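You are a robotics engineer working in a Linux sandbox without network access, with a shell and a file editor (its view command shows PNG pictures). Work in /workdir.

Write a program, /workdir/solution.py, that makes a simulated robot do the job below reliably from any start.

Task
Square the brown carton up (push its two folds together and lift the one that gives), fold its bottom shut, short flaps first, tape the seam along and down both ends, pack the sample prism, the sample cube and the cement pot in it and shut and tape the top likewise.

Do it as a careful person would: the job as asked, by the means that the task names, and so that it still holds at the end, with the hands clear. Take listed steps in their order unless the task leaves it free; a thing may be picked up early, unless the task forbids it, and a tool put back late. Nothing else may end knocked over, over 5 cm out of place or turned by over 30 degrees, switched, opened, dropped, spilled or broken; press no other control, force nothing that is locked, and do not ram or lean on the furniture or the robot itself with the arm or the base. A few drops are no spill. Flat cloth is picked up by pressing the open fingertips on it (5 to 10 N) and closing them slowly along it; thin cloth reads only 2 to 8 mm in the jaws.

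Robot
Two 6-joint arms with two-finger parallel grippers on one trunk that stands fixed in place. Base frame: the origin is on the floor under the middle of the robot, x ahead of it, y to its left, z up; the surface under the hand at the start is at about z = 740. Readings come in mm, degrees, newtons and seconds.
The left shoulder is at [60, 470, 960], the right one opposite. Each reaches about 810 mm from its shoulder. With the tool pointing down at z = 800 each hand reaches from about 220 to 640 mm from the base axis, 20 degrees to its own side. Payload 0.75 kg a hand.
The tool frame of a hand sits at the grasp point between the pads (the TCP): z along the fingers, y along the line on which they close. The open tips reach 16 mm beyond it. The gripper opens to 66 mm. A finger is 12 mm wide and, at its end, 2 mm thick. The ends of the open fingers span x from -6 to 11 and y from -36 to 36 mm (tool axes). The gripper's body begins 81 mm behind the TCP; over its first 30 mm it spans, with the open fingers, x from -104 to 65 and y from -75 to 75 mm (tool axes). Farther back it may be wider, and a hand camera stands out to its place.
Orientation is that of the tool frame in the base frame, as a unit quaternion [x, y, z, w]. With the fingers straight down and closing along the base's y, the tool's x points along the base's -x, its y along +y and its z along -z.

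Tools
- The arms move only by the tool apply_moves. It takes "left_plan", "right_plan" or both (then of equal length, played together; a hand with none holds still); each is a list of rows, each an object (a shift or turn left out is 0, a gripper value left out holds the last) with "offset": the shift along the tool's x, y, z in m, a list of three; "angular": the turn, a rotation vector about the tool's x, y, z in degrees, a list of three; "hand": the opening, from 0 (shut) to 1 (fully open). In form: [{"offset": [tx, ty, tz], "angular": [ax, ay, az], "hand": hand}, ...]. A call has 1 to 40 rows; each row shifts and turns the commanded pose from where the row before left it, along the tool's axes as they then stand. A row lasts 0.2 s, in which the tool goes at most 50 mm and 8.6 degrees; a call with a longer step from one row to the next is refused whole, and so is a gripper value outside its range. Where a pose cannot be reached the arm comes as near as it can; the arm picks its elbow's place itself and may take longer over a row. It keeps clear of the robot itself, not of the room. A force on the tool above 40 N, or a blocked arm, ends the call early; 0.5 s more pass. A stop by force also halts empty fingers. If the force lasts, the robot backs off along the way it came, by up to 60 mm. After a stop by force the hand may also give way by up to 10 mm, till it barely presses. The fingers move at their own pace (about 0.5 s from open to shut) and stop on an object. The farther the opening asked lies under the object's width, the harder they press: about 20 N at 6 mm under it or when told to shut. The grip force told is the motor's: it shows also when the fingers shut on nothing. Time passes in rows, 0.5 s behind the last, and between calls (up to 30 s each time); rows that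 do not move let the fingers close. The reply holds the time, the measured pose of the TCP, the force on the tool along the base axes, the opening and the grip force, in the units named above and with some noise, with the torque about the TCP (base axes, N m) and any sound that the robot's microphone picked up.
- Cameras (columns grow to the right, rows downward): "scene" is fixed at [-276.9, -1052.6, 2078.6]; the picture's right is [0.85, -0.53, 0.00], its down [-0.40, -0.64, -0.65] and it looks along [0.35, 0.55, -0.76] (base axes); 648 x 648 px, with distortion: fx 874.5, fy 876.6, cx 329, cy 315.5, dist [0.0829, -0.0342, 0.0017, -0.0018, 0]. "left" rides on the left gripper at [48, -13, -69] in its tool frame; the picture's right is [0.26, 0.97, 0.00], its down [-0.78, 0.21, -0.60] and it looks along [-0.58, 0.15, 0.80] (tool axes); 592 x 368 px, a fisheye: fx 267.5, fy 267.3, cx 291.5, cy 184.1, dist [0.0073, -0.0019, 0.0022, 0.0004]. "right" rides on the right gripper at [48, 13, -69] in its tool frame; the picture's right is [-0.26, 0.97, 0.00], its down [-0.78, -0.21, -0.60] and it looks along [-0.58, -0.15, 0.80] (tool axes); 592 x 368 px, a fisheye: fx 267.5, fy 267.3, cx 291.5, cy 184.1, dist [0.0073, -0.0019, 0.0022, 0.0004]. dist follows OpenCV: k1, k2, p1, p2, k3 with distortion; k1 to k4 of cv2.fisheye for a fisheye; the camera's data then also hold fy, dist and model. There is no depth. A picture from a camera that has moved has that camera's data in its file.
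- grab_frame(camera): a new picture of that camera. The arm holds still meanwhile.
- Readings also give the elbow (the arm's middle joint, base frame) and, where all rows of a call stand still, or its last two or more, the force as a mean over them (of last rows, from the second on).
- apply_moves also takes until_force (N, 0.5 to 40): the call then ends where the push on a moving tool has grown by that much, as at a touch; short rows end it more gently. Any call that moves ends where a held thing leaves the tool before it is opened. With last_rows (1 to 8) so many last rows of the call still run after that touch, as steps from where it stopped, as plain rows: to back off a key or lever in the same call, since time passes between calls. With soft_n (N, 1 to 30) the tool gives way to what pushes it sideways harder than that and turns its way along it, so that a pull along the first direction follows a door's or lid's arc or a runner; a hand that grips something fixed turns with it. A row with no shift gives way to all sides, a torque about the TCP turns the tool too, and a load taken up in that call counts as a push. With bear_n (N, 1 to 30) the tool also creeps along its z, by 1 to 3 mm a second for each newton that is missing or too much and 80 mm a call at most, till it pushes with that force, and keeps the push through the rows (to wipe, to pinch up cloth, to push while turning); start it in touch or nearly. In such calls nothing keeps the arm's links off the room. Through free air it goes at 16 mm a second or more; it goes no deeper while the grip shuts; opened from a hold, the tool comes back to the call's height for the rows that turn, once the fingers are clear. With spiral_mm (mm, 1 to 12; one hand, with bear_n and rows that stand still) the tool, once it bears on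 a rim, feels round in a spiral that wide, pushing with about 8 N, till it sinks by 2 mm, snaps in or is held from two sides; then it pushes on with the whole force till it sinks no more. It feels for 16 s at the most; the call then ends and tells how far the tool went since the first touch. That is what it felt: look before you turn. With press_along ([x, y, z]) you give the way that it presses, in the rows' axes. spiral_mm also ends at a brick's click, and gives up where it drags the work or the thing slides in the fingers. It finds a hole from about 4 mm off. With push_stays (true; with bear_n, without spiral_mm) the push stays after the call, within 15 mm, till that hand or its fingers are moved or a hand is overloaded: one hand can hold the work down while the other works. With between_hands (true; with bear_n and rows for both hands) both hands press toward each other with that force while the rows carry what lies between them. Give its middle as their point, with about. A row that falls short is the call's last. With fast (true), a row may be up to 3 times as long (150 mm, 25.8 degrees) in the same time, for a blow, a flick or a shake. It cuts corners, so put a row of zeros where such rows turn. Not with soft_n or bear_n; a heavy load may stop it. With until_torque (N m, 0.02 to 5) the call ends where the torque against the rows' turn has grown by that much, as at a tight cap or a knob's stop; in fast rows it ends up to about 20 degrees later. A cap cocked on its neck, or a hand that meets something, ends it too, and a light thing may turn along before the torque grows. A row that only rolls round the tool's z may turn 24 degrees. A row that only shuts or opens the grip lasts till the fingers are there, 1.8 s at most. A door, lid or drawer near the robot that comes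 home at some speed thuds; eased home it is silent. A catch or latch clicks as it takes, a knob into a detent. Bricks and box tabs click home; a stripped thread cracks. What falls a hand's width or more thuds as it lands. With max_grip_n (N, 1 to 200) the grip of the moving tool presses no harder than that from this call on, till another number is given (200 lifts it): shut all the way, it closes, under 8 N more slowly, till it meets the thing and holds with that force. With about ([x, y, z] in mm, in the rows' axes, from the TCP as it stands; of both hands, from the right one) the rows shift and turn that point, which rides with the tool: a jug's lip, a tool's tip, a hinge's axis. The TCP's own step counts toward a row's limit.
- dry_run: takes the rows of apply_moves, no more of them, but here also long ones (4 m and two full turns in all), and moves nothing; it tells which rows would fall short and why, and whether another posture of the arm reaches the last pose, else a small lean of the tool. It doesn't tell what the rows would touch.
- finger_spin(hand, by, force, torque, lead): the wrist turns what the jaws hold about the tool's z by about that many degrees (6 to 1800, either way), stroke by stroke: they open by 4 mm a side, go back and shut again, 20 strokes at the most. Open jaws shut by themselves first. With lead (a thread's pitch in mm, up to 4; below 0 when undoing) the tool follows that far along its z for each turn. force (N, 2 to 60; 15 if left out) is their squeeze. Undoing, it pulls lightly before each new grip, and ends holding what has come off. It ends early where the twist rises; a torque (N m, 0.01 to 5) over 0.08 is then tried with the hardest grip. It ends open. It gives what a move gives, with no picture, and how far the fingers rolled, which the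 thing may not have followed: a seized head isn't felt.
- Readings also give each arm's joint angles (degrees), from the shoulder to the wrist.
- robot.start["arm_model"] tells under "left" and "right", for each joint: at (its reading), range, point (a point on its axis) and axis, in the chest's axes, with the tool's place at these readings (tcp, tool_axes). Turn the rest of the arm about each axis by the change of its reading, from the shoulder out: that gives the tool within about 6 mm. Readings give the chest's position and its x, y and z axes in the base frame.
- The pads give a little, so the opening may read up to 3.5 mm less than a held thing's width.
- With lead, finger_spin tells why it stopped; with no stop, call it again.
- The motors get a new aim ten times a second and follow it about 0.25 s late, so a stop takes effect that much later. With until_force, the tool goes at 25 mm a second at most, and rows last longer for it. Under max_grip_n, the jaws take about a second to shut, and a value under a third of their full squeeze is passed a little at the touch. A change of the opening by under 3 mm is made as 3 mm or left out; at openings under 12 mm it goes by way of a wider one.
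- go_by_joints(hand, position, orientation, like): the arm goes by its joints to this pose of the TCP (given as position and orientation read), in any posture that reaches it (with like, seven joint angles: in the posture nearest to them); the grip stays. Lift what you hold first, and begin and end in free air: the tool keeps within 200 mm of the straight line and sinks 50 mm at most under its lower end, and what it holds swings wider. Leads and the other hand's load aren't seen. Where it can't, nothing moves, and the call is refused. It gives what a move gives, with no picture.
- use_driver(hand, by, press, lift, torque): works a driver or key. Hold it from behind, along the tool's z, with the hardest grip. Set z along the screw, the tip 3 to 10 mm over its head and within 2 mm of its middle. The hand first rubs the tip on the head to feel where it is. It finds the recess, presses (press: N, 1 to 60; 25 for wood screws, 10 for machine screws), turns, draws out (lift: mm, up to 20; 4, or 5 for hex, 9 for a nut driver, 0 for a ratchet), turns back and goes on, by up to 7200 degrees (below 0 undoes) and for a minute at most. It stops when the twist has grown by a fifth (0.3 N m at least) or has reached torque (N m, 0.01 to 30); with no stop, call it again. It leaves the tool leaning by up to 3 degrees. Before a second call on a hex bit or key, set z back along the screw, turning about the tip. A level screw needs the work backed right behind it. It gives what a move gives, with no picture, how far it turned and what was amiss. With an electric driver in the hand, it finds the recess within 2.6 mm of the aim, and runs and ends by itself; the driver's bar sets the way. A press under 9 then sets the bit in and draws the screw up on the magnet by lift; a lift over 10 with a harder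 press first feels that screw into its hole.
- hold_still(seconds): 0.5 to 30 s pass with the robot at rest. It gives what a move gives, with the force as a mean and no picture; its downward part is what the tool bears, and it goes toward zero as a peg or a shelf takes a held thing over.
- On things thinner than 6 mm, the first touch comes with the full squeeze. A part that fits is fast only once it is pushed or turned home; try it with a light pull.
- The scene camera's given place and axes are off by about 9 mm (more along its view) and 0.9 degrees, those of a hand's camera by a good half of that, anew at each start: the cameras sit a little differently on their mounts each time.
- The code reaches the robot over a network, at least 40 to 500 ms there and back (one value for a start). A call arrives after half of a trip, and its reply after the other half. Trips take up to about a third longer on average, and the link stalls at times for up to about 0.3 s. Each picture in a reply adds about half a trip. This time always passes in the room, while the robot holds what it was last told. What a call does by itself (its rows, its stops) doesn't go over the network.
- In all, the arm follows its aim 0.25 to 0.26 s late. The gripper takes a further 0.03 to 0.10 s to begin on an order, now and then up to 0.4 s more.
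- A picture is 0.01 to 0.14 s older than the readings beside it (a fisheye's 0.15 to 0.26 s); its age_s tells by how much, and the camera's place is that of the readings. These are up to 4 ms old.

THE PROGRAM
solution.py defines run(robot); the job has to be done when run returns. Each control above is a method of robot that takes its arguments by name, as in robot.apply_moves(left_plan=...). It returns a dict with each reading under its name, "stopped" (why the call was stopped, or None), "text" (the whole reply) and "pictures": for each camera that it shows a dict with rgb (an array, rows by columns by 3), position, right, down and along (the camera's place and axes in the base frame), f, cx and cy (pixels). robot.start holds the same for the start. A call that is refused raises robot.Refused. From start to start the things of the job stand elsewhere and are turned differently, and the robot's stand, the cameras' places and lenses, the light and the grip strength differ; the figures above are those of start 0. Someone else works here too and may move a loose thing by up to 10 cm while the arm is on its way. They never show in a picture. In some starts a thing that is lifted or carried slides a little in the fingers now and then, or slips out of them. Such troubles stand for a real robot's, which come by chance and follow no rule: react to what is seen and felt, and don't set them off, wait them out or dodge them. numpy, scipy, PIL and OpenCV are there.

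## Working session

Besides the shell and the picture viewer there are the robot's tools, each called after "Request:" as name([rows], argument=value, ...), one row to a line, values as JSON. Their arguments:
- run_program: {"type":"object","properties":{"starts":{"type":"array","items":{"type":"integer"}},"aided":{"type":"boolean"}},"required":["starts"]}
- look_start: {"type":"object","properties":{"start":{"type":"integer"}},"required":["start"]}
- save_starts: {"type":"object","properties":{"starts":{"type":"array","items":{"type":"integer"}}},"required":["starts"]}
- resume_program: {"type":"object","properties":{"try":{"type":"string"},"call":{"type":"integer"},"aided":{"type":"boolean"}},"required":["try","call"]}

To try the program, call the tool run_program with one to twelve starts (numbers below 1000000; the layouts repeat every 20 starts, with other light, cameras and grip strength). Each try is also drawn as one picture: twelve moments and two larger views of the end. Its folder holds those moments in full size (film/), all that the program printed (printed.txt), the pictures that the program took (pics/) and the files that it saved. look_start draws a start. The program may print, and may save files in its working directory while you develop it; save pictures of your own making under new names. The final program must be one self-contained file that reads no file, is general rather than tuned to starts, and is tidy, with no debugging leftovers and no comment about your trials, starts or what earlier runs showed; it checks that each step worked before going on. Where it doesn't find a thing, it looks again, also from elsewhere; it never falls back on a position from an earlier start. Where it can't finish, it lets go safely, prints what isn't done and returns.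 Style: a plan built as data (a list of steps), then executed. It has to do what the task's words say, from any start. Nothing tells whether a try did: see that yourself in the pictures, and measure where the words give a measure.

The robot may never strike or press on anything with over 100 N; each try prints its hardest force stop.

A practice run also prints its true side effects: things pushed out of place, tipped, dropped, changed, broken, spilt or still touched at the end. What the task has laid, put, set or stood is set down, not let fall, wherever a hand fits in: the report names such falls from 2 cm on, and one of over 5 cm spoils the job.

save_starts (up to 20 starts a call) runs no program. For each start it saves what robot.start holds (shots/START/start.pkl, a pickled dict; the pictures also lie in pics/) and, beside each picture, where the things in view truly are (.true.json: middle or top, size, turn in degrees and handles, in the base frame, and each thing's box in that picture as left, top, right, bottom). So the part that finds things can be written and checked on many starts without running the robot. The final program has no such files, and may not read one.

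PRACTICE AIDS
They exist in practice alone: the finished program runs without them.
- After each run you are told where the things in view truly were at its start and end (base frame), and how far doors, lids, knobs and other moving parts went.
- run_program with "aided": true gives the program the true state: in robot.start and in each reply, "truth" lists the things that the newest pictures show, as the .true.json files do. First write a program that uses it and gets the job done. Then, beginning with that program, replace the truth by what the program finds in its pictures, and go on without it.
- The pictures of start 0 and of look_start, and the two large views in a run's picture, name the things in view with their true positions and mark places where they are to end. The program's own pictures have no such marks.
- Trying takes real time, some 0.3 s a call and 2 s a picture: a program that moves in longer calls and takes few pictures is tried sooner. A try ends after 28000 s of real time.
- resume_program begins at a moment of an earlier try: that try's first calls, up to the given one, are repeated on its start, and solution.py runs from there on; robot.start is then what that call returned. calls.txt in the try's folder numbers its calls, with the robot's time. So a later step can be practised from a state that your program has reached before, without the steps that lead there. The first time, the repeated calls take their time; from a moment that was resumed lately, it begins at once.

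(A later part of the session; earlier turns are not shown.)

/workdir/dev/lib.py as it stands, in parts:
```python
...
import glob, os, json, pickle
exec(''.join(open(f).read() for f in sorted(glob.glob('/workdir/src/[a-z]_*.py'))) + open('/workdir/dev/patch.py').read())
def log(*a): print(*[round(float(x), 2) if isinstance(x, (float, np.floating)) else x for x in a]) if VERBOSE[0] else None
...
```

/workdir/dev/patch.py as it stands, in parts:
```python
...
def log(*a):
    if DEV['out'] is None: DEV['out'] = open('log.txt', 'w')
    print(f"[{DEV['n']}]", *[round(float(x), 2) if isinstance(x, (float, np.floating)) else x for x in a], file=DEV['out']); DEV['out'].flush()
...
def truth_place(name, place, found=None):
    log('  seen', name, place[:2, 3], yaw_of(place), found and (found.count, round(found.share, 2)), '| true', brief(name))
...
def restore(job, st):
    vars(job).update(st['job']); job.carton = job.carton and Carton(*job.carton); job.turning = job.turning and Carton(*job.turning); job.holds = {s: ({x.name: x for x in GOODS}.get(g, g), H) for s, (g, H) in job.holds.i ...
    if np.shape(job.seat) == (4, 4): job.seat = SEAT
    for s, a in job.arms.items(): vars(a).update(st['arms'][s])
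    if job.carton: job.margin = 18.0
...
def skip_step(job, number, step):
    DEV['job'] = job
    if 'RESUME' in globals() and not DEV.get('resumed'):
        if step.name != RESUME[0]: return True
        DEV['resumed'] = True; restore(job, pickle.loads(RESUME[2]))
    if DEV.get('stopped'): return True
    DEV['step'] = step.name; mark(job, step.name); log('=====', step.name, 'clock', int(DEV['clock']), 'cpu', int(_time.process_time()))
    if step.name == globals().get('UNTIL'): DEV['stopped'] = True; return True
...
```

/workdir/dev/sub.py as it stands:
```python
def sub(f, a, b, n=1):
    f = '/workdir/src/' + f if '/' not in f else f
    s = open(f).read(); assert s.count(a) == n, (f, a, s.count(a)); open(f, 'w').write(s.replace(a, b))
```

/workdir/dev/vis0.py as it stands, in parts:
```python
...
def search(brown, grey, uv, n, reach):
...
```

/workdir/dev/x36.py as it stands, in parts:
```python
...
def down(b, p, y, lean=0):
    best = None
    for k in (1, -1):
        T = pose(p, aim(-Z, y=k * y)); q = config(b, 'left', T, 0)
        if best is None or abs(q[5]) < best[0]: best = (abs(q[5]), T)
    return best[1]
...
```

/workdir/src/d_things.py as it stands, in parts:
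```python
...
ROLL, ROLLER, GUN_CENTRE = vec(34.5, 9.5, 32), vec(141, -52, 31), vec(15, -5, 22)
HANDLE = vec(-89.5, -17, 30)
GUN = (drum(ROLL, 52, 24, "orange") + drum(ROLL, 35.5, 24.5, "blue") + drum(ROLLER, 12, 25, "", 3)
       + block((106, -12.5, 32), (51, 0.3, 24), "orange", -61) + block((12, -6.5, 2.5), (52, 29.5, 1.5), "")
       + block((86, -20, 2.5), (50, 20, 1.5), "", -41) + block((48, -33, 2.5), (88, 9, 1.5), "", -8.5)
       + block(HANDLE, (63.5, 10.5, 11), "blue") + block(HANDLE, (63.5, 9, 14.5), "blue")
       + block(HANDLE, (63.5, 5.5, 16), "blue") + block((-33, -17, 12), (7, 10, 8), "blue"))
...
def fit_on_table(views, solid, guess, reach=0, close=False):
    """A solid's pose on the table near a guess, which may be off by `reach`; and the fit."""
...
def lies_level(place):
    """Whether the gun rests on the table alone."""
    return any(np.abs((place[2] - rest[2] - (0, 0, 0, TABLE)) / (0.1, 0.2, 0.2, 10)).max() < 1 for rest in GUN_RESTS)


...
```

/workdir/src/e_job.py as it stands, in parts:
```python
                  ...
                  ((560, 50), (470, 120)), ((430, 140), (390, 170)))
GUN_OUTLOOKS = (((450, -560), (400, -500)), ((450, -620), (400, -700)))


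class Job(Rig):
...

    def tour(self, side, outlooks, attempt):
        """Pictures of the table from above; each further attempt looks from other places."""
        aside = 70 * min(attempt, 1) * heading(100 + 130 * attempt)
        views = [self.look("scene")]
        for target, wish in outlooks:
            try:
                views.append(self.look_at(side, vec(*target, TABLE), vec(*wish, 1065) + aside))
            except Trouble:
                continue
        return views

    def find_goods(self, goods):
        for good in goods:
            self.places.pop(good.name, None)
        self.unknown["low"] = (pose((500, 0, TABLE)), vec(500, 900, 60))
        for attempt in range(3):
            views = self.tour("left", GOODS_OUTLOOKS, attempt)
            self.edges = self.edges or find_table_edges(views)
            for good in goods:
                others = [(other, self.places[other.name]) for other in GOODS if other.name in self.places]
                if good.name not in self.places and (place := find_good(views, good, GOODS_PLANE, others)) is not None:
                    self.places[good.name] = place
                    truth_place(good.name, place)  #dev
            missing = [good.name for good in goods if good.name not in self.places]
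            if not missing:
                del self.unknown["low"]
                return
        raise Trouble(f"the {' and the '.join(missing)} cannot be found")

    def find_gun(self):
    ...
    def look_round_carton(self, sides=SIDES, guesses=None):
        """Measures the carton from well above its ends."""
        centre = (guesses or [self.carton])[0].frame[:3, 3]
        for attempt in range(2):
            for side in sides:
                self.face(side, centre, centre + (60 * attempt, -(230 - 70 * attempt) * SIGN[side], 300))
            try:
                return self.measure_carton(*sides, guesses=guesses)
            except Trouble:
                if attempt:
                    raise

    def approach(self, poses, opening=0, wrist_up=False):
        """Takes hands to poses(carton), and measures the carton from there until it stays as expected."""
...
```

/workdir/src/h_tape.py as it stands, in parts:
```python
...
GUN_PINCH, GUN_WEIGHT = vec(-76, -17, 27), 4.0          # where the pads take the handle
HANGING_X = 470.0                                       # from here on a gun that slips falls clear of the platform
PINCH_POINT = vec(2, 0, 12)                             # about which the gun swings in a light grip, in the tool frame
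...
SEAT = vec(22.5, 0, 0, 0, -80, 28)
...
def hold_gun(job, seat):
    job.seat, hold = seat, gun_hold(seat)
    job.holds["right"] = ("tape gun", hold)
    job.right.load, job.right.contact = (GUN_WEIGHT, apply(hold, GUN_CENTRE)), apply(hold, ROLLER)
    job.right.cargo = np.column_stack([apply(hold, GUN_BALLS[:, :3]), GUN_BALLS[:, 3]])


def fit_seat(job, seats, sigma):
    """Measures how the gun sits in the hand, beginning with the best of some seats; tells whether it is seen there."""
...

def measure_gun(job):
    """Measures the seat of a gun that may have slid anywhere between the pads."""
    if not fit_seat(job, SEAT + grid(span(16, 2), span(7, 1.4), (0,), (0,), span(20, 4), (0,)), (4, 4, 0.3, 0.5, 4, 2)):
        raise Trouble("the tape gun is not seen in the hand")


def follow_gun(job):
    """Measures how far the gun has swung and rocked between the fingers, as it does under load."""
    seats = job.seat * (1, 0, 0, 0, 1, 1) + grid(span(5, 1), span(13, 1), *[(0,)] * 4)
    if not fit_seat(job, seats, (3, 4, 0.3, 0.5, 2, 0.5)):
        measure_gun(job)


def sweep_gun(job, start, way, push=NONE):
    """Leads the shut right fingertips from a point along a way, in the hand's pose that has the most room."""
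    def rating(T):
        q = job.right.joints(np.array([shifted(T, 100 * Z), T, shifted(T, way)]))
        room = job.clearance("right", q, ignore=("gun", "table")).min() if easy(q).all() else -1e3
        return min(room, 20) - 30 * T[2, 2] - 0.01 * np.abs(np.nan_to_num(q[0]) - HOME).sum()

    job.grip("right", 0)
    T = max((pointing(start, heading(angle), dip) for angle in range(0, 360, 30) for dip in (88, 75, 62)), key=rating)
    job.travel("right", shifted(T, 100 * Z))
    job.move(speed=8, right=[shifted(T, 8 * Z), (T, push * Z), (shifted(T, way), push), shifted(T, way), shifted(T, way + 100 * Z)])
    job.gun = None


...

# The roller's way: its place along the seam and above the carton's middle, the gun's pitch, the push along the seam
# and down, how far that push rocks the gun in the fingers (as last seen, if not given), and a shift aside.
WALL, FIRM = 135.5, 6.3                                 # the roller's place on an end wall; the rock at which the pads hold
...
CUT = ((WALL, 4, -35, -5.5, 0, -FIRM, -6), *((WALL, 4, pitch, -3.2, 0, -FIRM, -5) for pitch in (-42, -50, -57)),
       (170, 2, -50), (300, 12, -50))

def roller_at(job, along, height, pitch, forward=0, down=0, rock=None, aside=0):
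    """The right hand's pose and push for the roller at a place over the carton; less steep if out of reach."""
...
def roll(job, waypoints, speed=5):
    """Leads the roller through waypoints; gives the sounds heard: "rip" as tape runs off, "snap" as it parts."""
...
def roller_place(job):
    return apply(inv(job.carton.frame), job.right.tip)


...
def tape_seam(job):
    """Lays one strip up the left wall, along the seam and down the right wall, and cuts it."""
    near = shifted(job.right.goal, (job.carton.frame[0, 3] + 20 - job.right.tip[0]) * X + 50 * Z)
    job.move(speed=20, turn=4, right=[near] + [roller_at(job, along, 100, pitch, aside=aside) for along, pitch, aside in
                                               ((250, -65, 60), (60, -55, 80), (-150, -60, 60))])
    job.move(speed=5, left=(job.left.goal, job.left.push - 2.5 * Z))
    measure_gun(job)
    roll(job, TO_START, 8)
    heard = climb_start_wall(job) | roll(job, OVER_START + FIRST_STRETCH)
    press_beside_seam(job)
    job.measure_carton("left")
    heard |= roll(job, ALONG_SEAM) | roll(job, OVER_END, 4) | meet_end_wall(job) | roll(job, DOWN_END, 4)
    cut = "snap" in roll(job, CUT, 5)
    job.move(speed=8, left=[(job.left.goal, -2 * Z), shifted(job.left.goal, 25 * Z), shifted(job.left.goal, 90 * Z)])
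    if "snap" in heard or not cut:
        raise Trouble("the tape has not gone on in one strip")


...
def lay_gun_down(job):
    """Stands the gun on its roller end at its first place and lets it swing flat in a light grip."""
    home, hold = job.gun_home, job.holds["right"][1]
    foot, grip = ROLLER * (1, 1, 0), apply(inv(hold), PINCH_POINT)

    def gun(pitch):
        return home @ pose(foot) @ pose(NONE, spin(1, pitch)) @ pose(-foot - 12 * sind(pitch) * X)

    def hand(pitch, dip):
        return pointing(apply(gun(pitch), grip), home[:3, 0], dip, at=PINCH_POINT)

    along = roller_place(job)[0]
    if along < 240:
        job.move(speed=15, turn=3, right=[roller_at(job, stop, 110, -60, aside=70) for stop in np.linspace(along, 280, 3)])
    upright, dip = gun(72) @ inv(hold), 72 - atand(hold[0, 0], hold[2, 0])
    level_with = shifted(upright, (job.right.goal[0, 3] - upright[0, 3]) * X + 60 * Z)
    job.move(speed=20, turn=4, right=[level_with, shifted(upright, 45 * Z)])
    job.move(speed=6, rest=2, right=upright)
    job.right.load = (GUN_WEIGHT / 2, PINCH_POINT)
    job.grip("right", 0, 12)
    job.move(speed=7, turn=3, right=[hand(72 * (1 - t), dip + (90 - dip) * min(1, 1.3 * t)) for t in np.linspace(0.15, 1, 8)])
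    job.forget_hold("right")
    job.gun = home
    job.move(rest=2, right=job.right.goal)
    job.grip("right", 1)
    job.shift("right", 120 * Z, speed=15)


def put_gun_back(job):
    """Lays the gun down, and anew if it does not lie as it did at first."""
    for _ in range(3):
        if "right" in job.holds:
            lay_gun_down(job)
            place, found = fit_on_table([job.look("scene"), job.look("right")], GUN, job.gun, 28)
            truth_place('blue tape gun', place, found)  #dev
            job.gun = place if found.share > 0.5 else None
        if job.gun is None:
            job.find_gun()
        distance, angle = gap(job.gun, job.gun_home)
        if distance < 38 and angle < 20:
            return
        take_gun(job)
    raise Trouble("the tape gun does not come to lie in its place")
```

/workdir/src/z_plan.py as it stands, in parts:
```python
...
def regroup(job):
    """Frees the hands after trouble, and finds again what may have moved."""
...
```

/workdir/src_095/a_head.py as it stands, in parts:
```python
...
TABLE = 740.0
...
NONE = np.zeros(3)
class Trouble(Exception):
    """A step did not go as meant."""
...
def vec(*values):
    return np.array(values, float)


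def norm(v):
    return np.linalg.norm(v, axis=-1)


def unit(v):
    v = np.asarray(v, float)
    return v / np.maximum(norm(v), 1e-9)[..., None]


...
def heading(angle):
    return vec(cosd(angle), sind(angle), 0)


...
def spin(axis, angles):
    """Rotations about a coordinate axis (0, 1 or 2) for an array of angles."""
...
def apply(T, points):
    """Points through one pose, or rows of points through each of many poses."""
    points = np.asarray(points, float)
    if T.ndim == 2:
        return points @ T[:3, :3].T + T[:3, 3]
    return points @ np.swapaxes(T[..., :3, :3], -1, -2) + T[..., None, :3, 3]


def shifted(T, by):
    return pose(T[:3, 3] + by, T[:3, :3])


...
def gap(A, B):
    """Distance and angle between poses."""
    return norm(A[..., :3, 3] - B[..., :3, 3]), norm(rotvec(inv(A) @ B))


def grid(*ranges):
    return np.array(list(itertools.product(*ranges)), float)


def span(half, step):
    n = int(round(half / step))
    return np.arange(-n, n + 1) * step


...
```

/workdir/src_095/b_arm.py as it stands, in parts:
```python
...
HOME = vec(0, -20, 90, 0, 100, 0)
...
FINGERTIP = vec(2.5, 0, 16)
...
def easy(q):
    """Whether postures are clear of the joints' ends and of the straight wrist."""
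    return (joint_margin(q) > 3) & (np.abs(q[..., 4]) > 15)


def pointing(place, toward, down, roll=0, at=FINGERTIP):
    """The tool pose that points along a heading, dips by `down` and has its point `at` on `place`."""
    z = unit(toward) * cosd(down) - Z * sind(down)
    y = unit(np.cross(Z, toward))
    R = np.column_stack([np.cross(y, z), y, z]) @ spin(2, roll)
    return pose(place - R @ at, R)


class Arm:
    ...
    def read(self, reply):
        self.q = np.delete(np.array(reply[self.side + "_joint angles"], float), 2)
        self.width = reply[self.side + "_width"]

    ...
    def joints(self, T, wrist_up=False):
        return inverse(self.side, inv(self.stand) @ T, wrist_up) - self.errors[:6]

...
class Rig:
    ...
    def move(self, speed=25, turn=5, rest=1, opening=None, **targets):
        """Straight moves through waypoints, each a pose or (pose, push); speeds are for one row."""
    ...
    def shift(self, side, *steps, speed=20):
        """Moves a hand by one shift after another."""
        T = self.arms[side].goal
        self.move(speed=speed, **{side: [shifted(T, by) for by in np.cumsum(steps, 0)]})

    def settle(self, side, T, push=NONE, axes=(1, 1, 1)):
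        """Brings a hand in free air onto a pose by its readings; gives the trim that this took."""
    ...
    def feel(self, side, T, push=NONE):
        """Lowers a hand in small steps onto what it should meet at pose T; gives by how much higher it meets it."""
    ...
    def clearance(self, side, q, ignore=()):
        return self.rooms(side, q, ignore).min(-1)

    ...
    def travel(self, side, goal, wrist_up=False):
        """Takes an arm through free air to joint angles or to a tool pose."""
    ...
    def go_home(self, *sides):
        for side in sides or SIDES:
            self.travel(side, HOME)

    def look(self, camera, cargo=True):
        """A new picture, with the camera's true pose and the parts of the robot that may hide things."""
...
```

View /workdir/tmp/s.png

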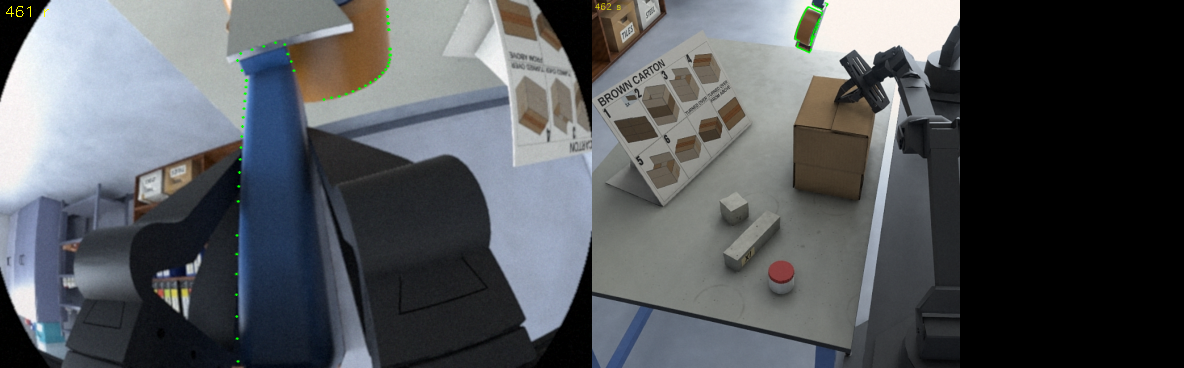

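```bash
cd /workdir; cat > tmp/e.py <<'E'
exec(open('dev/sub.py').read())
s=open('src/h_tape.py').read()
a=s.index('def measure_gun(job):'); b=s.index('def follow_gun(job):')
s=s[:a]+'''def sight_gun(job):
    """Measures the seat of a gun that may have slid anywhere between the pads; tells whether it is seen."""
    return fit_seat(job, SEAT + grid(span(16, 2), span(7, 1.4), (0,), (0,), span(20, 4), span(5, 5)), (4, 4, 0.3, 0.5, 4, 2))


def measure_gun(job):
    if not sight_gun(job):
        raise Trouble("the tape gun is not seen in the hand")


'''+s[b:]
a=s.index('def sweep_gun(job'); b=s.index("# The roller's way")
s=s[:a]+'''def roomiest(job, ways):
    """Of several lists of poses for the right hand at the gun, the one that has the most room and leans least."""
    def rating(way):
        q = job.right.joints(np.array(way))
        if not easy(q).all() or np.abs(np.diff(q, axis=0)).max() > 150:
            return -1e3
        room = job.clearance("right", q, ignore=("gun", "table")).min()
        return min(room, 20) - 30 * way[0][2, 2] - 0.01 * np.abs(q[0] - HOME).sum()

    return max(ways, key=rating)


def sweep_gun(job, start, way, push=NONE):
    """Leads the shut right fingertips from a point along a way."""
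    hands = [pointing(start, heading(angle), dip) for angle in range(0, 360, 30) for dip in (88, 75, 62)]
    above, T, end = roomiest(job, [[shifted(T, 100 * Z), T, shifted(T, way)] for T in hands])
    job.grip("right", 0)
    job.travel("right", above)
    job.move(speed=8, right=[shifted(T, 8 * Z), (T, push * Z), (end, push), end, shifted(end, 100 * Z)])
    job.gun = None


def topple_gun(job):
    """Tips the gun over from its edge onto its plate."""
    across = job.gun[:3, 2]
    sweep_gun(job, apply(job.gun, ROLL) * (1, 1, 0) + (TABLE + 90) * Z + 55 * across, -80 * across)


def way_home(job):
    return (apply(job.gun_home, GUN_CENTRE) - apply(job.gun, GUN_CENTRE)) * (1, 1, 0)


def drag_gun(job):
    """Draws the gun toward its first place, with the fingertips on its roll."""
    way, top = way_home(job), apply(job.gun, GUN_CENTRE) * (1, 1, 0) + (TABLE + 57) * Z
    sweep_gun(job, top, unit(way) * min(110, norm(way)), 3 * unit(way) - 8 * Z)


def lower_gun(job):
    """Takes a leaning gun by its handle, draws it off what it leans on and lets it down."""
    grip, head = apply(job.gun, (GUN_PINCH[0], *HANDLE[1:])), apply(job.gun, ROLLER)
    toward, way = unit(job.gun[:3, 0] * (1, 1, 0)), way_home(job)
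    way = unit(way) * np.clip(norm(way), 130, 200)
    flat = (head + way - norm(head - grip) * toward) * (1, 1, 0) + (TABLE + 45) * Z
    stops = [grip + 90 * Z, grip, grip + 10 * Z, grip + 10 * Z + way, flat]
    above, *stops = roomiest(job, [[pointing(stop, sign * toward, dip, at=PINCH_POINT) for stop in stops]
                                   for sign in (1, -1) for dip in (90, 75, 60, 45)])
    job.grip("right", 1)
    job.travel("right", above)
    job.move(speed=8, rest=2, right=stops[0])
    job.grip("right", 0, 12)
    job.gun = None
    job.move(speed=8, rest=2, right=stops[1:])
    job.grip("right", 1)
    job.shift("right", 120 * Z, speed=15)


def over_gun(job, place, height=0, dip=90):
    """The right hand over the handle of a gun that lies flat, turned as far toward its line as the wrist goes."""
    pinch, toward = apply(place, GUN_PINCH) + height * Z, unit(place[:3, 0] * (1, 1, 0)) * np.sign(place[2, 2])
    hands = [pointing(pinch, spin(2, turn) @ toward, dip, at=PINCH_POINT) for turn in (0, 4, -4, 8, -8, 11, -11)]
    return next((T for T in hands if easy(job.right.joints(T))), hands[0])


def holding_gun_up(job, place, dip=90):
    """The right hand high enough for the gun to hang, and so far out that it would fall clear of the platform."""
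    toward = unit(place[:3, 0] * (1, 1, 0)) * np.sign(place[2, 2])
    ahead = np.clip((HANGING_X - apply(place, GUN_PINCH)[0]) / toward[0], 0, 160) if min(toward[0], place[2, 2]) > 0.5 else 0
    return shifted(over_gun(job, place, 275, dip), ahead * toward)


def see_gun(job, reach):
    """Measures the gun from the right hand above it; forgets its place if it is not seen there."""
    scene, hand = job.look("scene"), job.look("right")
    place, found = fit_on_table([scene, hand], GUN, job.gun, reach)
    if found.share < 0.55:
        place, found = fit_on_table([hand], GUN, job.gun, reach)
    truth_place('blue tape gun', place, found)  #dev
    job.gun = place if found.share > 0.5 and found.count > 30 else None


def come_to_gun(job):
    """Takes the open right hand over the gun's handle, after bringing the gun to lie flat and within reach."""
    def handy():
        q = job.right.joints(np.array([over_gun(job, job.gun), holding_gun_up(job, job.gun)]))
        log('  handy', easy(q), job.clearance("right", q, ignore=("gun", "table")))  #dev
        return easy(q).all() and job.clearance("right", q, ignore=("gun", "table")).min() > 4

    for _ in range(8):
        if job.gun is None:
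            job.find_gun()
        if not lies_level(job.gun):
            lower_gun(job)
        elif abs(job.gun[2, 2]) < 0.5:
            topple_gun(job)
        elif not handy() and norm(way_home(job)) > 40:
            drag_gun(job)
        else:
            before = job.gun
            job.grip("right", 1)
            job.travel("right", over_gun(job, before, 110))
            see_gun(job, 14)
            if job.gun is not None and gap(job.gun, before)[0] < 10:
                return
    raise Trouble("the tape gun does not stay in its place")


def take_gun(job):
    """Lifts the gun in a light grip, so that it swings down, leans the hand and grips hard."""
    come_to_gun(job)
    place = job.gun
    T, trim = over_gun(job, place), job.settle("right", over_gun(job, place, 28)) * (1, 1, 0)
    T = shifted(T, job.feel("right", shifted(T, trim + (TABLE - apply(T, FINGERTIP)[2]) * Z)) * Z)
    job.settle("right", T)
    job.grip("right", 0, 12)
    width = job.grip("right", 0, 12)
    log('  gun width', width)  #dev
    if abs(width - 21) > 6:
        raise Trouble("the hand has missed the tape gun")
    job.gun = None
    hold_gun(job, SEAT * (0, 1, 1, 1, 1, 1))
    job.move(speed=10, right=holding_gun_up(job, place))
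    job.travel("right", holding_gun_up(job, job.gun_home))
    hold_gun(job, SEAT)
    job.move(turn=3, rest=3, right=holding_gun_up(job, job.gun_home, 55))
    job.grip("right", 0)
    sight_gun(job)


'''+s[b:]
open('src/h_tape.py','w').write(s)
sub('h_tape.py','''    job.move(speed=20, turn=4, right=[near] + [roller_at(job, along, 100, pitch, aside=aside) for along, pitch, aside in
                                               ((250, -65, 60), (60, -55, 80), (-150, -60, 60))])
''','''    job.move(speed=20, turn=4, right=[near, roller_at(job, 250, 100, -65, aside=60)])
    measure_gun(job)
    job.move(speed=20, turn=4, right=[roller_at(job, 60, 100, -55, aside=80), roller_at(job, -150, 100, -60, aside=60)])
''')
sub('h_tape.py','''            place, found = fit_on_table([job.look("scene"), job.look("right")], GUN, job.gun, 28)
            truth_place('blue tape gun', place, found)  #dev
            job.gun = place if found.share > 0.5 else None
''','''            see_gun(job, 28)
''')
sub('e_job.py','''GUN_OUTLOOKS = (((450, -560), (400, -500)), ((450, -620), (400, -700)))
''','''GUN_OUTLOOKS = (((450, -560), (400, -500)), ((450, -620), (400, -700)))
FALLEN_GUN_OUTLOOKS = (((260, -470), (400, -560)), ((340, -330), (350, -480)))
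''')
sub('e_job.py','''    def tour(self, side, outlooks, attempt):''','''    def tour(self, side, outlooks, attempt, height=1065):''')
sub('e_job.py','''        views = [self.look("scene")]
        for target''','''        if attempt:
            self.go_home(side)
        views = [self.look("scene")]
        for target''')
sub('e_job.py','vec(*wish, 1065)','vec(*wish, height)')
sub('e_job.py','''        for attempt in range(3):
            place = find_gun(self.tour("right", GUN_OUTLOOKS, attempt), fallen=self.gun_home is not None)
''','''        fallen = self.gun_home is not None
        for attempt in range(3):
            views = self.tour("right", GUN_OUTLOOKS + FALLEN_GUN_OUTLOOKS * fallen, attempt, 1065 + 45 * fallen)
            place = find_gun(views, fallen)
''')
E
python3 tmp/e.py; dev/build from 102:24 "centre bottom#1" until "turn upright"; grep -n "=====" runs/102_start24/log.txt | sed -n '8,16p'
```

```text
runs/102_start24 call 659 centre bottom
89:[410] ===== shut bottom clock 589 cpu 63
139:[481] ===== take gun clock 679 cpu 67
144:[500] ===== tape bottom clock 713 cpu 68
239:[659] ===== centre bottom clock 883 cpu 99
267:[674] ===== shut bottom clock 903 cpu 106
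269:[681] ===== take gun clock 918 cpu 107
277:[703] ===== centre bottom clock 952 cpu 129
279:[708] ===== shut bottom clock 967 cpu 129
280:[708] ===== take gun clock 967 cpu 129
```

```bash
cd /workdir; for f in runs/09[23]_start*/log.txt runs/102*/log.txt; do awk '/===== tape/{s=0} /  roll .*snap/{if(!s){match($0,/\([^)]*\)/); print substr($0,RSTART,RLENGTH); s=1}}' $f; done | sort | uniq -c;  sed -n '/    def call/,/    def swing/p' src/b_arm.py
```

```text
      2 (-108, 68, -62, 0.7, 5, 0.7)
      1 (135.5, 4, -35, -5.5, 0, -6.3, -6)
     42 (135.5, 4, -50, -3.2, 0, -6.3, -5)
      1 (75, 68, -52, 0.5, 7, 6.3)
    def call(self, control, **arguments):
        try:
            reply = getattr(self.robot, control)(**arguments)
        except self.robot.Refused as refusal:
            log('refused', control, refusal)  #dev
            raise Trouble(f"{control} was refused: {refusal}") from refusal
        record(self, control, reply)  #dev
        if "left_width" in reply:
            for arm in self.arms.values():
                arm.read(reply)
        self.heard += str(reply.get("heard") or "").replace(",", " ").split()
        return reply

    def play(self, paths, openings=None, **options):
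        """Runs rows of (joint angles, push) for one arm or both."""
        count = max(map(len, paths.values()))
        for first in range(0, count, 40):
            plans = {side + "_plan": [self.arms[side].row(*path[min(i, len(path) - 1)], (openings or {}).get(side))
                                      for i in range(first, min(count, first + 40))] for side, path in paths.items()}
            try:
                reply = self.call("apply_moves", **plans, **options)
                fault = reply["stopped"] or next((f"{key}: {reply[key]}" for key in reply if "out of reach" in key), None)
            except Trouble as refusal:
                fault = str(refusal)
            if fault:
                for side in paths:
                    self.relax(side)
                self.renew_pushes()
                raise Trouble(fault.split(";")[0])

    def relax(self, side):
        """Commands the arm to stay where it is, so that its command is known again."""
        self.arms[side].let_be()
        try:
            self.swing(side, self.arms[side].aim)
        except Trouble:
            self.arms[side].let_be()

    def command(self, side):
        """Sends an arm by its joints to its aim."""
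        sent = self.arms[side].sent
        T = forward(side, sent)
        return self.call("go_by_joints", hand=side, position=T[:3, 3].tolist(), like=np.insert(sent, 2, 0).tolist(),
                         orientation=Rotation.from_matrix(T[:3, :3]).as_quat().tolist())

    def renew_pushes(self):
        """A stop of one arm also ends the other's push; this brings it back."""
        for side, arm in self.arms.items():
            if arm.push.any():
                log('  renew', side, arm.tip, arm.push, DEV['last'][side + '_force'])  #dev
                with suppress(Trouble):
                    self.command(side)
                log('  renewed', side, arm.tip, DEV['last'][side + '_force'])  #dev

    def swing(self, side, q):
```

```bash
cd /workdir; cat > tmp/e.py <<'E'
exec(open('dev/sub.py').read())
sub('h_tape.py','''       (170, 2, -50), (300, 12, -50))''','''       (170, 2, -50))''')
sub('h_tape.py','''    along = roller_place(job)[0]
    if along < 240:
        job.move(speed=15, turn=3, right=[roller_at(job, stop, 110, -60, aside=70) for stop in np.linspace(along, 280, 3)])
''','''    along, _, height = roller_place(job)
    if along < WALL + 20:
        job.move(speed=15, turn=3, right=[roller_at(job, stop, 110, -60, aside=70) for stop in np.linspace(along, 280, 3)])
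    elif along < 240:
        job.move(speed=8, turn=2, right=roller_at(job, 300, height + 10, -50))
''')
s=open('dev/build').read()
s=s.replace("    if 'until' in a:","    if 'upset' in a: src += 'UPSET = True\\n'\n    if 'until' in a:")
open('dev/build','w').write(s)
s=open('dev/patch.py').read()
s=s.replace("restore(job, pickle.loads(RESUME[2]))\n","restore(job, pickle.loads(RESUME[2]))\n        if globals().get('UPSET'): regroup(job)\n")
open('dev/patch.py','w').write(s)
E
python3 tmp/e.py; dev/build from 102:24 "centre bottom#1" as "gun back" upset until "turn upright"
```

```text
runs/102_start24 call 659 centre bottom
```

Request:
resume_program(try="runs/102_start24", call=659, aided=true)

```text
start 24: the program ran to its end; ended at 1152 s after 121 calls; force stops 0; side effects: none; picture: runs/103_start24/film.png
truly, at the start (base frame, mm): brown carton middle [393.0, -97.0, 742.0], turned -65.0 degrees; sample prism middle [533.0, 240.0, 760.0], turned 53.0 degrees; brown carton inside top [348.0, -118.0, 828.0], turned -65.0 degrees; sample cube middle [423.0, 108.0, 765.0], turned 70.0 degrees; cement pot middle [389.0, 239.0, 763.0], turned 21.0 degrees; brown carton left bottom flap middle [292.0, -105.0, 749.0], turned to 0.0 degrees (shut 90.0, open 0.0); brown carton front bottom flap middle [304.0, -139.0, 742.0], turned to 0.0 degrees (shut 90.0, open 0.0); brown carton left wall middle [378.0, -65.0, 749.0], turned to 2.0 degrees (shut 90.0, open 0.0); brown carton left top flap middle [465.0, -25.0, 749.0], turned to 0.0 degrees (shut 90.0, open 0.0); brown carton back bottom flap middle [375.0, -293.0, 752.0], turned to 0.0 degrees (shut 90.0, open 0.0); brown carton front top flap middle [483.0, -56.0, 742.0], turned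 to 0.0 degrees (shut 90.0, open 0.0); brown carton back wall middle [465.0, -251.0, 752.0], turned to 178.0 degrees (shut 90.0, open 0.0); brown carton right bottom flap middle [393.0, -323.0, 745.0], turned to -0.0 degrees (shut 90.0, open 0.0); brown carton right wall middle [480.0, -283.0, 745.0], turned to 2.0 degrees (shut 90.0, open 0.0); brown carton back top flap middle [554.0, -210.0, 752.0], turned to 0.0 degrees (shut 90.0, open 0.0)
truly, at the end (base frame, mm): brown carton middle [250.0, -125.0, 881.0], turned -90.0 degrees; sample prism middle [512.0, 251.0, 760.0], turned 53.0 degrees; brown carton inside top [336.0, -124.0, 931.0], turned -90.0 degrees; sample cube middle [538.0, 121.0, 765.0], turned 54.0 degrees; cement pot middle [389.0, 271.0, 763.0], turned -7.0 degrees; brown carton left bottom flap middle [335.0, -49.0, 933.0], turned to 90.1 degrees (shut 90.0, open 0.0); brown carton right bottom flap middle [338.0, -206.0, 933.0], turned to 90.1 degrees (shut 90.0, open 0.0); brown carton left wall middle [336.0, -6.0, 881.0], turned to 87.9 degrees (shut 90.0, open 0.0); brown carton right wall middle [337.0, -249.0, 881.0], turned to 87.9 degrees (shut 90.0, open 0.0); brown carton front bottom flap middle [293.0, -124.0, 937.0], turned to 90.3 degrees (shut 90.0, open 0.0); brown carton back bottom flap middle [380.0, -131.0, 937.0], turned to 90.3 degrees (shut 90.0, open 0.0); brown carton left top flap middle [336.0, -6.0, 787.0], turned to 0.0 degrees (shut 90.0, open 0.0); brown carton back wall middle [423.0, -130.0, 881.0], turned to 92.1 degrees (shut 90.0, open 0.0); brown carton right top flap middle [336.0, -249.0, 787.0], turned to -0.0 degrees (shut 90.0, open 0.0); brown carton front top flap middle [250.0, -125.0, 783.0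], turned to 0.5 degrees (shut 90.0, open 0.0); brown carton back top flap middle [423.0, -130.0, 783.0], turned to 0.1 degrees (shut 90.0, open 0.0)
truly, parts that move: brown carton left bottom flap turns from 90 (shut) to 0 (open) degrees: 0 at the start, 0 to 159.4 on the way, 90.1 at the end; brown carton front bottom flap turns from 90 (shut) to 0 (open) degrees: 0 at the start, 0 to 90.3 on the way, 90.3 at the end; brown carton left wall turns from 90 (shut) to 0 (open) degrees: 2 at the start, 2 to 134.1 on the way, 87.9 at the end; brown carton left top flap turns from 90 (shut) to 0 (open) degrees: 0 at the start, 0 to 0 on the way, 0 at the end; brown carton back bottom flap turns from 90 (shut) to 0 (open) degrees: 0 at the start, 0 to 90.3 on the way, 90.3 at the end; brown carton front top flap turns from 90 (shut) to 0 (open) degrees: 0 at the start, -0.3 to 3.1 on the way, 0.5 at the end; brown carton back wall turns from 90 (shut) to 0 (open) degrees: 178 at the start, 45.9 to 178 on the way, 92.1 at the end; brown carton right bottom flap turns from 90 (shut) to 0 (open) degrees: -0 at the start, -0 to 158.5 on the way, 90.1 at the end
```

```bash
cd /workdir; W=170 dev/k runs/103_start24 | head -50
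```

```text
[660] let go False [-24.5 -63.6 57.9]
[674] carton bottom up [339.5 -129.1] -90.2 shear 88 [90 90 90 90] (18,lr,301,0.9) | true [250,-125,881] yaw -90 87.9 90 90 90 90
[674] ===== gun back clock 903 cpu 6
[688] gun [310.3 -362.8 788.5] -97.2 [0.3 -0.9 0] 276 0.5 [-88,-152,-63,-93,-87,-202,32,-150,-27,-173]
[688] leaning [(-223,35),(-101,22),(-9,33),(-104,24),(-43,31),(139,34),(156,34),(156,34)]
[688] on 319 426 0.7
[688] seen blue tape gun [309.7 -377.1] -98.0 None | true [339,-372,823] yaw -97
[710] gun [476.2 -486.4 788.5] -98.2 [0.3 -0.9 0] 374 0.7 [-235,-198,-134,-108,-132,-110,147,-251,-51,-54]
[710] leaning [(-117,-26),(-188,-27),(-87,-29),(-84,-31),(-84,-25),(141,-20),(31,-18),(35,-18)]
[710] on 237 374 0.7
[710] seen blue tape gun [476.2 -486.4] -98.2 None | true [504,-487,789] yaw -97
[727] gun [393.8 -462.7 740] -120.6 [0 0 1] 596 0.8 [267,9,0,-10,-234,-58,-157,-79,-74,-57]
[727] leaning [(276,0),(253,0),(-40,-21),(-108,-24),(-63,-22),(-31,-17),(-70,-10),(125,-3)]
[727] on 329 596 0.8
[727] seen blue tape gun [393.8 -462.7] -120.6 None | true [392,-459,769] yaw -121 tilt 0
[727] handy [True True] [70.6 147.2]
[732] seen blue tape gun [393.7 -462.6] -120.8 (217,0.7) | true [392,-459,769] yaw -121 tilt 0
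[742] feel right [1.1 0.6 0.6 1.1 -0.1 0.6 2.6 4.6] 0.5
[748] gun width 22
[766] seen blue tape gun [482.8 -522.3] 18.3 (174,0.9) | true [480,-520,769] yaw 18 tilt 0
[766] ===== check bottom clock 1137 cpu 93
[780] carton bottom up [339.2 -128.7] -90.1 shear 88.2 [90 90 90 90] (18,lr,250,0.9) | true [250,-125,881] yaw -90 87.9 90 90 90 90
[780] ===== turn upright clock 1151 cpu 95
[780] end clock 1151 cpu 95
```

```bash
cd /workdir; n=$(grep -n "===== turn upright" runs/102_start32/log.txt | head -1 | cut -d: -f1); W=150 dev/k runs/102_start32 | sed -n '/turn upright/,$p' | grep -vE "seen|held|shown" | head -28; sed -n '/===== shut top/,/TROUBLE/p' runs/102_start32/log.txt | grep fold | W=200 dev/c | cut -c1-190
```

```text
[668] ===== turn upright clock 1050 cpu 95
[676] refused go_by_joints it found no way there; nothing moved
[676] refused go_by_joints it found no way there; nothing moved
[685] carton bottom up [332.1 -129.9] -87.7 shear 88 [90 90 90 90] (18,lr,139,0.7) | true [246,-128,881] yaw -87 87.9 90 90 89 90
[691] carton bottom up [332.1 -129.7] -87.8 shear 88 [90 90 90 90] (18,lr,78,0.7) | true [246,-128,881] yaw -87 87.9 90 90 89 90?
[692] pinched [-5.5 123.5 0.7] [3.8 -123.2 -1.1]
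[694] turned [1.3 123.7 29.4] [-1.3 -124.2 26.1]
[705] carton upright [330.5 -79.6] -91.4 shear 92 [1 0 0 0] (18,lr,259,0.7) | true [419,-74,797] yaw -91 87.9 0 0 0 0
[705] ===== centre top clock 1116 cpu 98
[705] ===== pack prism clock 1116 cpu 98
[728] carton upright [330.7 -81.1] -91.3 shear 92 [1 0 0 -1] (18,l,157,0.9) | true [419,-74,797] yaw -91 87.9 0 0 0 0
[742] ===== pack cube clock 1181 cpu 99
[765] carton upright [328.4 -81.5] -90.9 shear 92 [1 0 1 -1] (18,l,168,0.9) | true [416,-74,797] yaw -90 87.9 0 0 0 0
[779] ===== pack pot clock 1246 cpu 100
[801] carton upright [328.0 -81.2] -90.7 shear 92 [-1 4 1 0] (18,l,172,0.8) | true [416,-74,797] yaw -90 87.9 0 0 0 0
[815] ===== shut top clock 1308 cpu 101
[829] carton upright [328.0 -78.1] -91.0 shear 92 [1 4 1 3] (18,lr,181,0.9) | true [416,-74,797] yaw -90 87.9 0 0 0 0
[851] carton upright [327.8 -82.0] -90.7 shear 92 [0 90 0 90] (18,r,158,0.9) | true [416,-74,797] yaw -90 87.9 0 76 0 103
[875] carton upright [280.8 -65.1] -100.4 shear 92 [0 90 90 90] (130,l,96,0.8) | true [368,-73,797] yaw -101 87.9 15 76 0 87
[879] TROUBLE the carton has been moved off its spot
[879] ===== centre top clock 1401 cpu 104
[880] let go False [13.9 -145.0 163.7]
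[895] carton upright [281.4 -63] -100.5 shear 92 [90 90 90 90] (18,lr,168,0.6) | true [369,-72,797] yaw -100 88 7 76 0 86
[909] carton upright [281.4 -66.3] -100.3 shear 92 [1 90 90 90] (18,lr,191,0.8) | true [369,-72,797] yaw -100 88 7 76 0 86
[910] ! {right hand out of reach,approached as far as the arm can: "row 6 (row 6: the arm would meet the robots body; short by 14 mm and 0 degrees)"}
[912] TROUBLE right hand out of reach,approached as far as the arm can: row 6 (row 6: the arm would meet the robots body
[912] ===== centre top clock 1460 cpu 113
[913] let go False [-167.7 -2.2 37.5]
[831] fold 0 l lag 1.1 f 0 e [-0.2 1.0 -0.0] r lag 0.5 f 0 e [-0.8 -0.4 -0.5] 0 0 0 0 [416,-74,797] yaw -90
[832] fold 15 l lag 0.6 f 4.2 e [0.4 0.4 0.3] r lag 1.8 f 2.7 e [1.2 -2.4 -2.0] 0 13 0 12 [416,-74,797] yaw -90
[833] fold 30 l lag 0.3 f 6.3 e [0.1 1.4 -1.9] r lag 1.2 f 4.6 e [-0.1 -2.8 -2.5] 0 29 0 25 [416,-74,797] yaw -90
[834] fold 45 l lag 0.9 f 7.2 e [-0.4 1.2 -0.0] r lag 0.4 f 5.5 e [0.0 -3.2 -2.7] 0 46 0 38 [416,-74,797] yaw -90
[835] fold 60 l lag 0.6 f 8.4 e [-0.1 0.8 0.1] r lag -0.6 f 6.1 e [-0.3 -3.9 -2.9] 0 62 0 56 [416,-74,797] yaw -90
[836] fold 75 l lag -0.4 f 8.8 e [-0.0 0.4 -0.5] r lag -0.5 f 6.1 e [0.6 -4.5 -1.7] 0 79 0 75 [416,-74,797] yaw -90
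[837] fold 90 l lag -5.1 f 9 e [-1.5 3.4 -5.0] r lag -4 f 6.1 e [0.3 -5.6 -3.9] 0 98 0 100 [416,-74,797] yaw -90
[839] fold 105 r lag -3.4 f 5.4 e [-2.0 -3.0 -2.7] 0 112 0 102 [416,-74,797] yaw -90
[840] fold 120 r lag -3.8 f 4.6 e [-1.8 -4.0 -2.1] 0 128 0 102 [416,-74,797] yaw -90
[841] fold 135 r lag 3.7 f 3.8 e [-0.2 2.5 2.5] 0 135 0 102 [416,-74,797] yaw -90
[842] fold 146 r lag 14.6 f 4.7 e [-1.1 11.7 8.5] 0 135 0 102 [416,-74,797] yaw -90
[854] fold 0 r lag 0.5 f 0 e [0.4 -0.6 -2.0] 1 76 0 108 [416,-74,797] yaw -90
[855] fold 8 r lag 1.7 f 1.9 e [1.9 -0.6 -1.8] 7 76 0 109 [416,-74,797] yaw -90
[856] fold 16 r lag 2 f 3.4 e [2.4 -1.3 -1.5] 13 76 0 109 [414,-74,797] yaw -91
[857] fold 24 r lag 2.7 f 4.5 e [3 -1.8 -0.1] 19 76 0 110 [412,-75,797] yaw -92
[858] fold 32 r lag -2.9 f 5.6 e [-1.5 -0.6 -3.1] 16 76 0 108 [391,-81,797] yaw -99
[859] fold 42 r lag -2.6 f 5.5 e [0.2 -2.6 -4.3] 15 76 0 108 [378,-84,797] yaw -103
[860] fold 54 r lag 0.4 f 5.6 e [6.5 -5.7 -4.3] 17 76 0 108 [373,-83,797] yaw -104
[861] fold 66 r lag 5.2 f 6 e [15.2 -9.9 -1.1] 19 76 0 108 [373,-83,797] yaw -104
[862] fold 66 r lag 5 f 7.1 e [15.5 -9.8 -1.4] 19 76 0 108 [373,-83,797] yaw -104
[863] fold 66 r lag 5.3 f 8.1 e [15.5 -10.0 -1.2] 19 76 0 108 [373,-83,797] yaw -104
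[864] fold 66 r lag 4.9 f 9.2 e [15.6 -10.5 -1.6] 19 77 0 109 [373,-83,797] yaw -104
[865] fold 78 r lag 2.2 f 10.4 e [18.7 -14.1 -1.7] 16 76 0 107 [368,-73,797] yaw -101
[866] fold 88 r lag 2.4 f 10.6 e [23.8 -15.7 1.6] 17 76 0 107 [368,-73,797] yaw -101
```

```bash
cd /workdir; cat > tmp/g.py <<'E'
import glob,re
for d in sorted(glob.glob('runs/09[23]_start*')+glob.glob('runs/10[12]*')):
    L=open(d+'/log.txt').read()
    if '===== shut top' not in L: continue
    L=L[L.index('===== shut top'):].split('===== take')[0].splitlines()
    F=[l for l in L if ' fold ' in l]
    R=[l for l in F if ' l lag' not in l]
    def fl(l): return re.search(r'\] (-?\d+)\?? (-?\d+)\?? (-?\d+)\?? (-?\d+)\?? cent \[(\S+), (\S+),',l).groups()
    over=[l for l in R if int(l.split()[2])>100]; far=[l for l in R if int(l.split()[2])<100][:14]
    print(d[5:], 'over',len(over),max(int(fl(l)[1]) for l in over), 'last f',over[-1].split()[7], 'rest',fl(far[0])[1],'left',fl(far[0])[3], 'far',[fl(l)[0] for l in far[3:7]],'f',[l.split()[7] for l in far[3:7]], 'dx',float(fl(far[-1])[4])-float(fl(far[0])[4]))
E
python3 tmp/g.py | dev/c; grep -E "seen sample prism|held sample prism" runs/102_start32/log.txt runs/102_start28/log.txt | tail -8 | dev/c
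```

```text
092_start0 over 18 135 last f 10.3 rest 82 left 114 far [20,29,41,55] f [4.4,5.2,5.6,5.7] dx 0
092_start1 over 6 157 last f 2.8 rest 90 left 114 far [21,30,44,58] f [4.7,5.7,6.3,6.3] dx 0
092_start10 over 6 157 last f 2.8 rest 88 left 112 far [11,15,24,39] f [4.6,4.9,5.5,6.3] dx -22
092_start2 over 6 157 last f 3.1 rest 90 left 113 far [13,20,30,45] f [4.9,5.3,5.7,6.2] dx -17
092_start7 over 6 156 last f 3.1 rest 90 left 114 far [22,31,46,59] f [4.9,6,6.5,6.5] dx -1
092_start8 over 6 157 last f 2.8 rest 90 left 110 far [13,18,30,44] f [4.9,5.3,6,6.3] dx -19
093_start11 over 6 157 last f 2.8 rest 89 left 113 far [10,15,26,42] f [4.2,4.7,5.5,6.4] dx -17
093_start13 over 6 157 last f 2.8 rest 88 left 111 far [18,21,30,43] f [4.7,5.5,6.4,6.6] dx -3
093_start14 over 6 156 last f 3 rest 88 left 110 far [20,29,43,58] f [4.9,6.1,6.7,6.8] dx -2
093_start15 over 6 156 last f 2.8 rest 88 left 112 far [19,28,41,54] f [4.4,5.3,5.7,5.9] dx -5
runs/102_start28/log.txt:[282] seen sample prism [434.6 113.8] 66.4 (74,0.9) | true [458,95,760] yaw -113 tilt 0 OLD23
runs/102_start28/log.txt:[288] seen sample prism [432.9 109.7] 66.5 (49,0.6) | true [458,95,760] yaw -113 tilt 0 OLD29
runs/102_start28/log.txt:[295] held sample prism [436.1 114.9 836.9] width 39.7 | true [458,95,760] yaw -113 tilt 0 OLD36
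runs/102_start28/log.txt:[306] seen sample prism [462.1 179.7] 114.0 (81,1) | true [458,95,760] yaw -113 tilt 0 OLD47
runs/102_start28/log.txt:[792] seen sample prism [460.8 180.7] 114.2 (70,0.9) | true [462,182,760] yaw -66 tilt 0 OLD134
runs/102_start28/log.txt:[796] seen sample prism [461.2 179.3] 114.6 (55,0.7) | true [462,182,760] yaw -66 tilt 0 OLD138
runs/102_start28/log.txt:[801] held sample prism [460.3 182.7 835.3] width 39.7 | true [462,182,760] yaw -66 tilt 0 OLD143
runs/102_start28/log.txt:[823] seen sample prism [372.8 -51.9] 88.5 None | true [377,-52,768] yaw -91 tilt 0 OLD1Traceback (most recent call last):
  File "/workdir/tmp/g.py", line 9, in <module>
    over=[l for l in R if int(l.split()[2])>100]; far=[l for l in R if int(l.split()[2])<100][:14]
                          ~~~^^^^^^^^^^^^^^
ValueError: invalid literal for int() with base 10: 'a'
```

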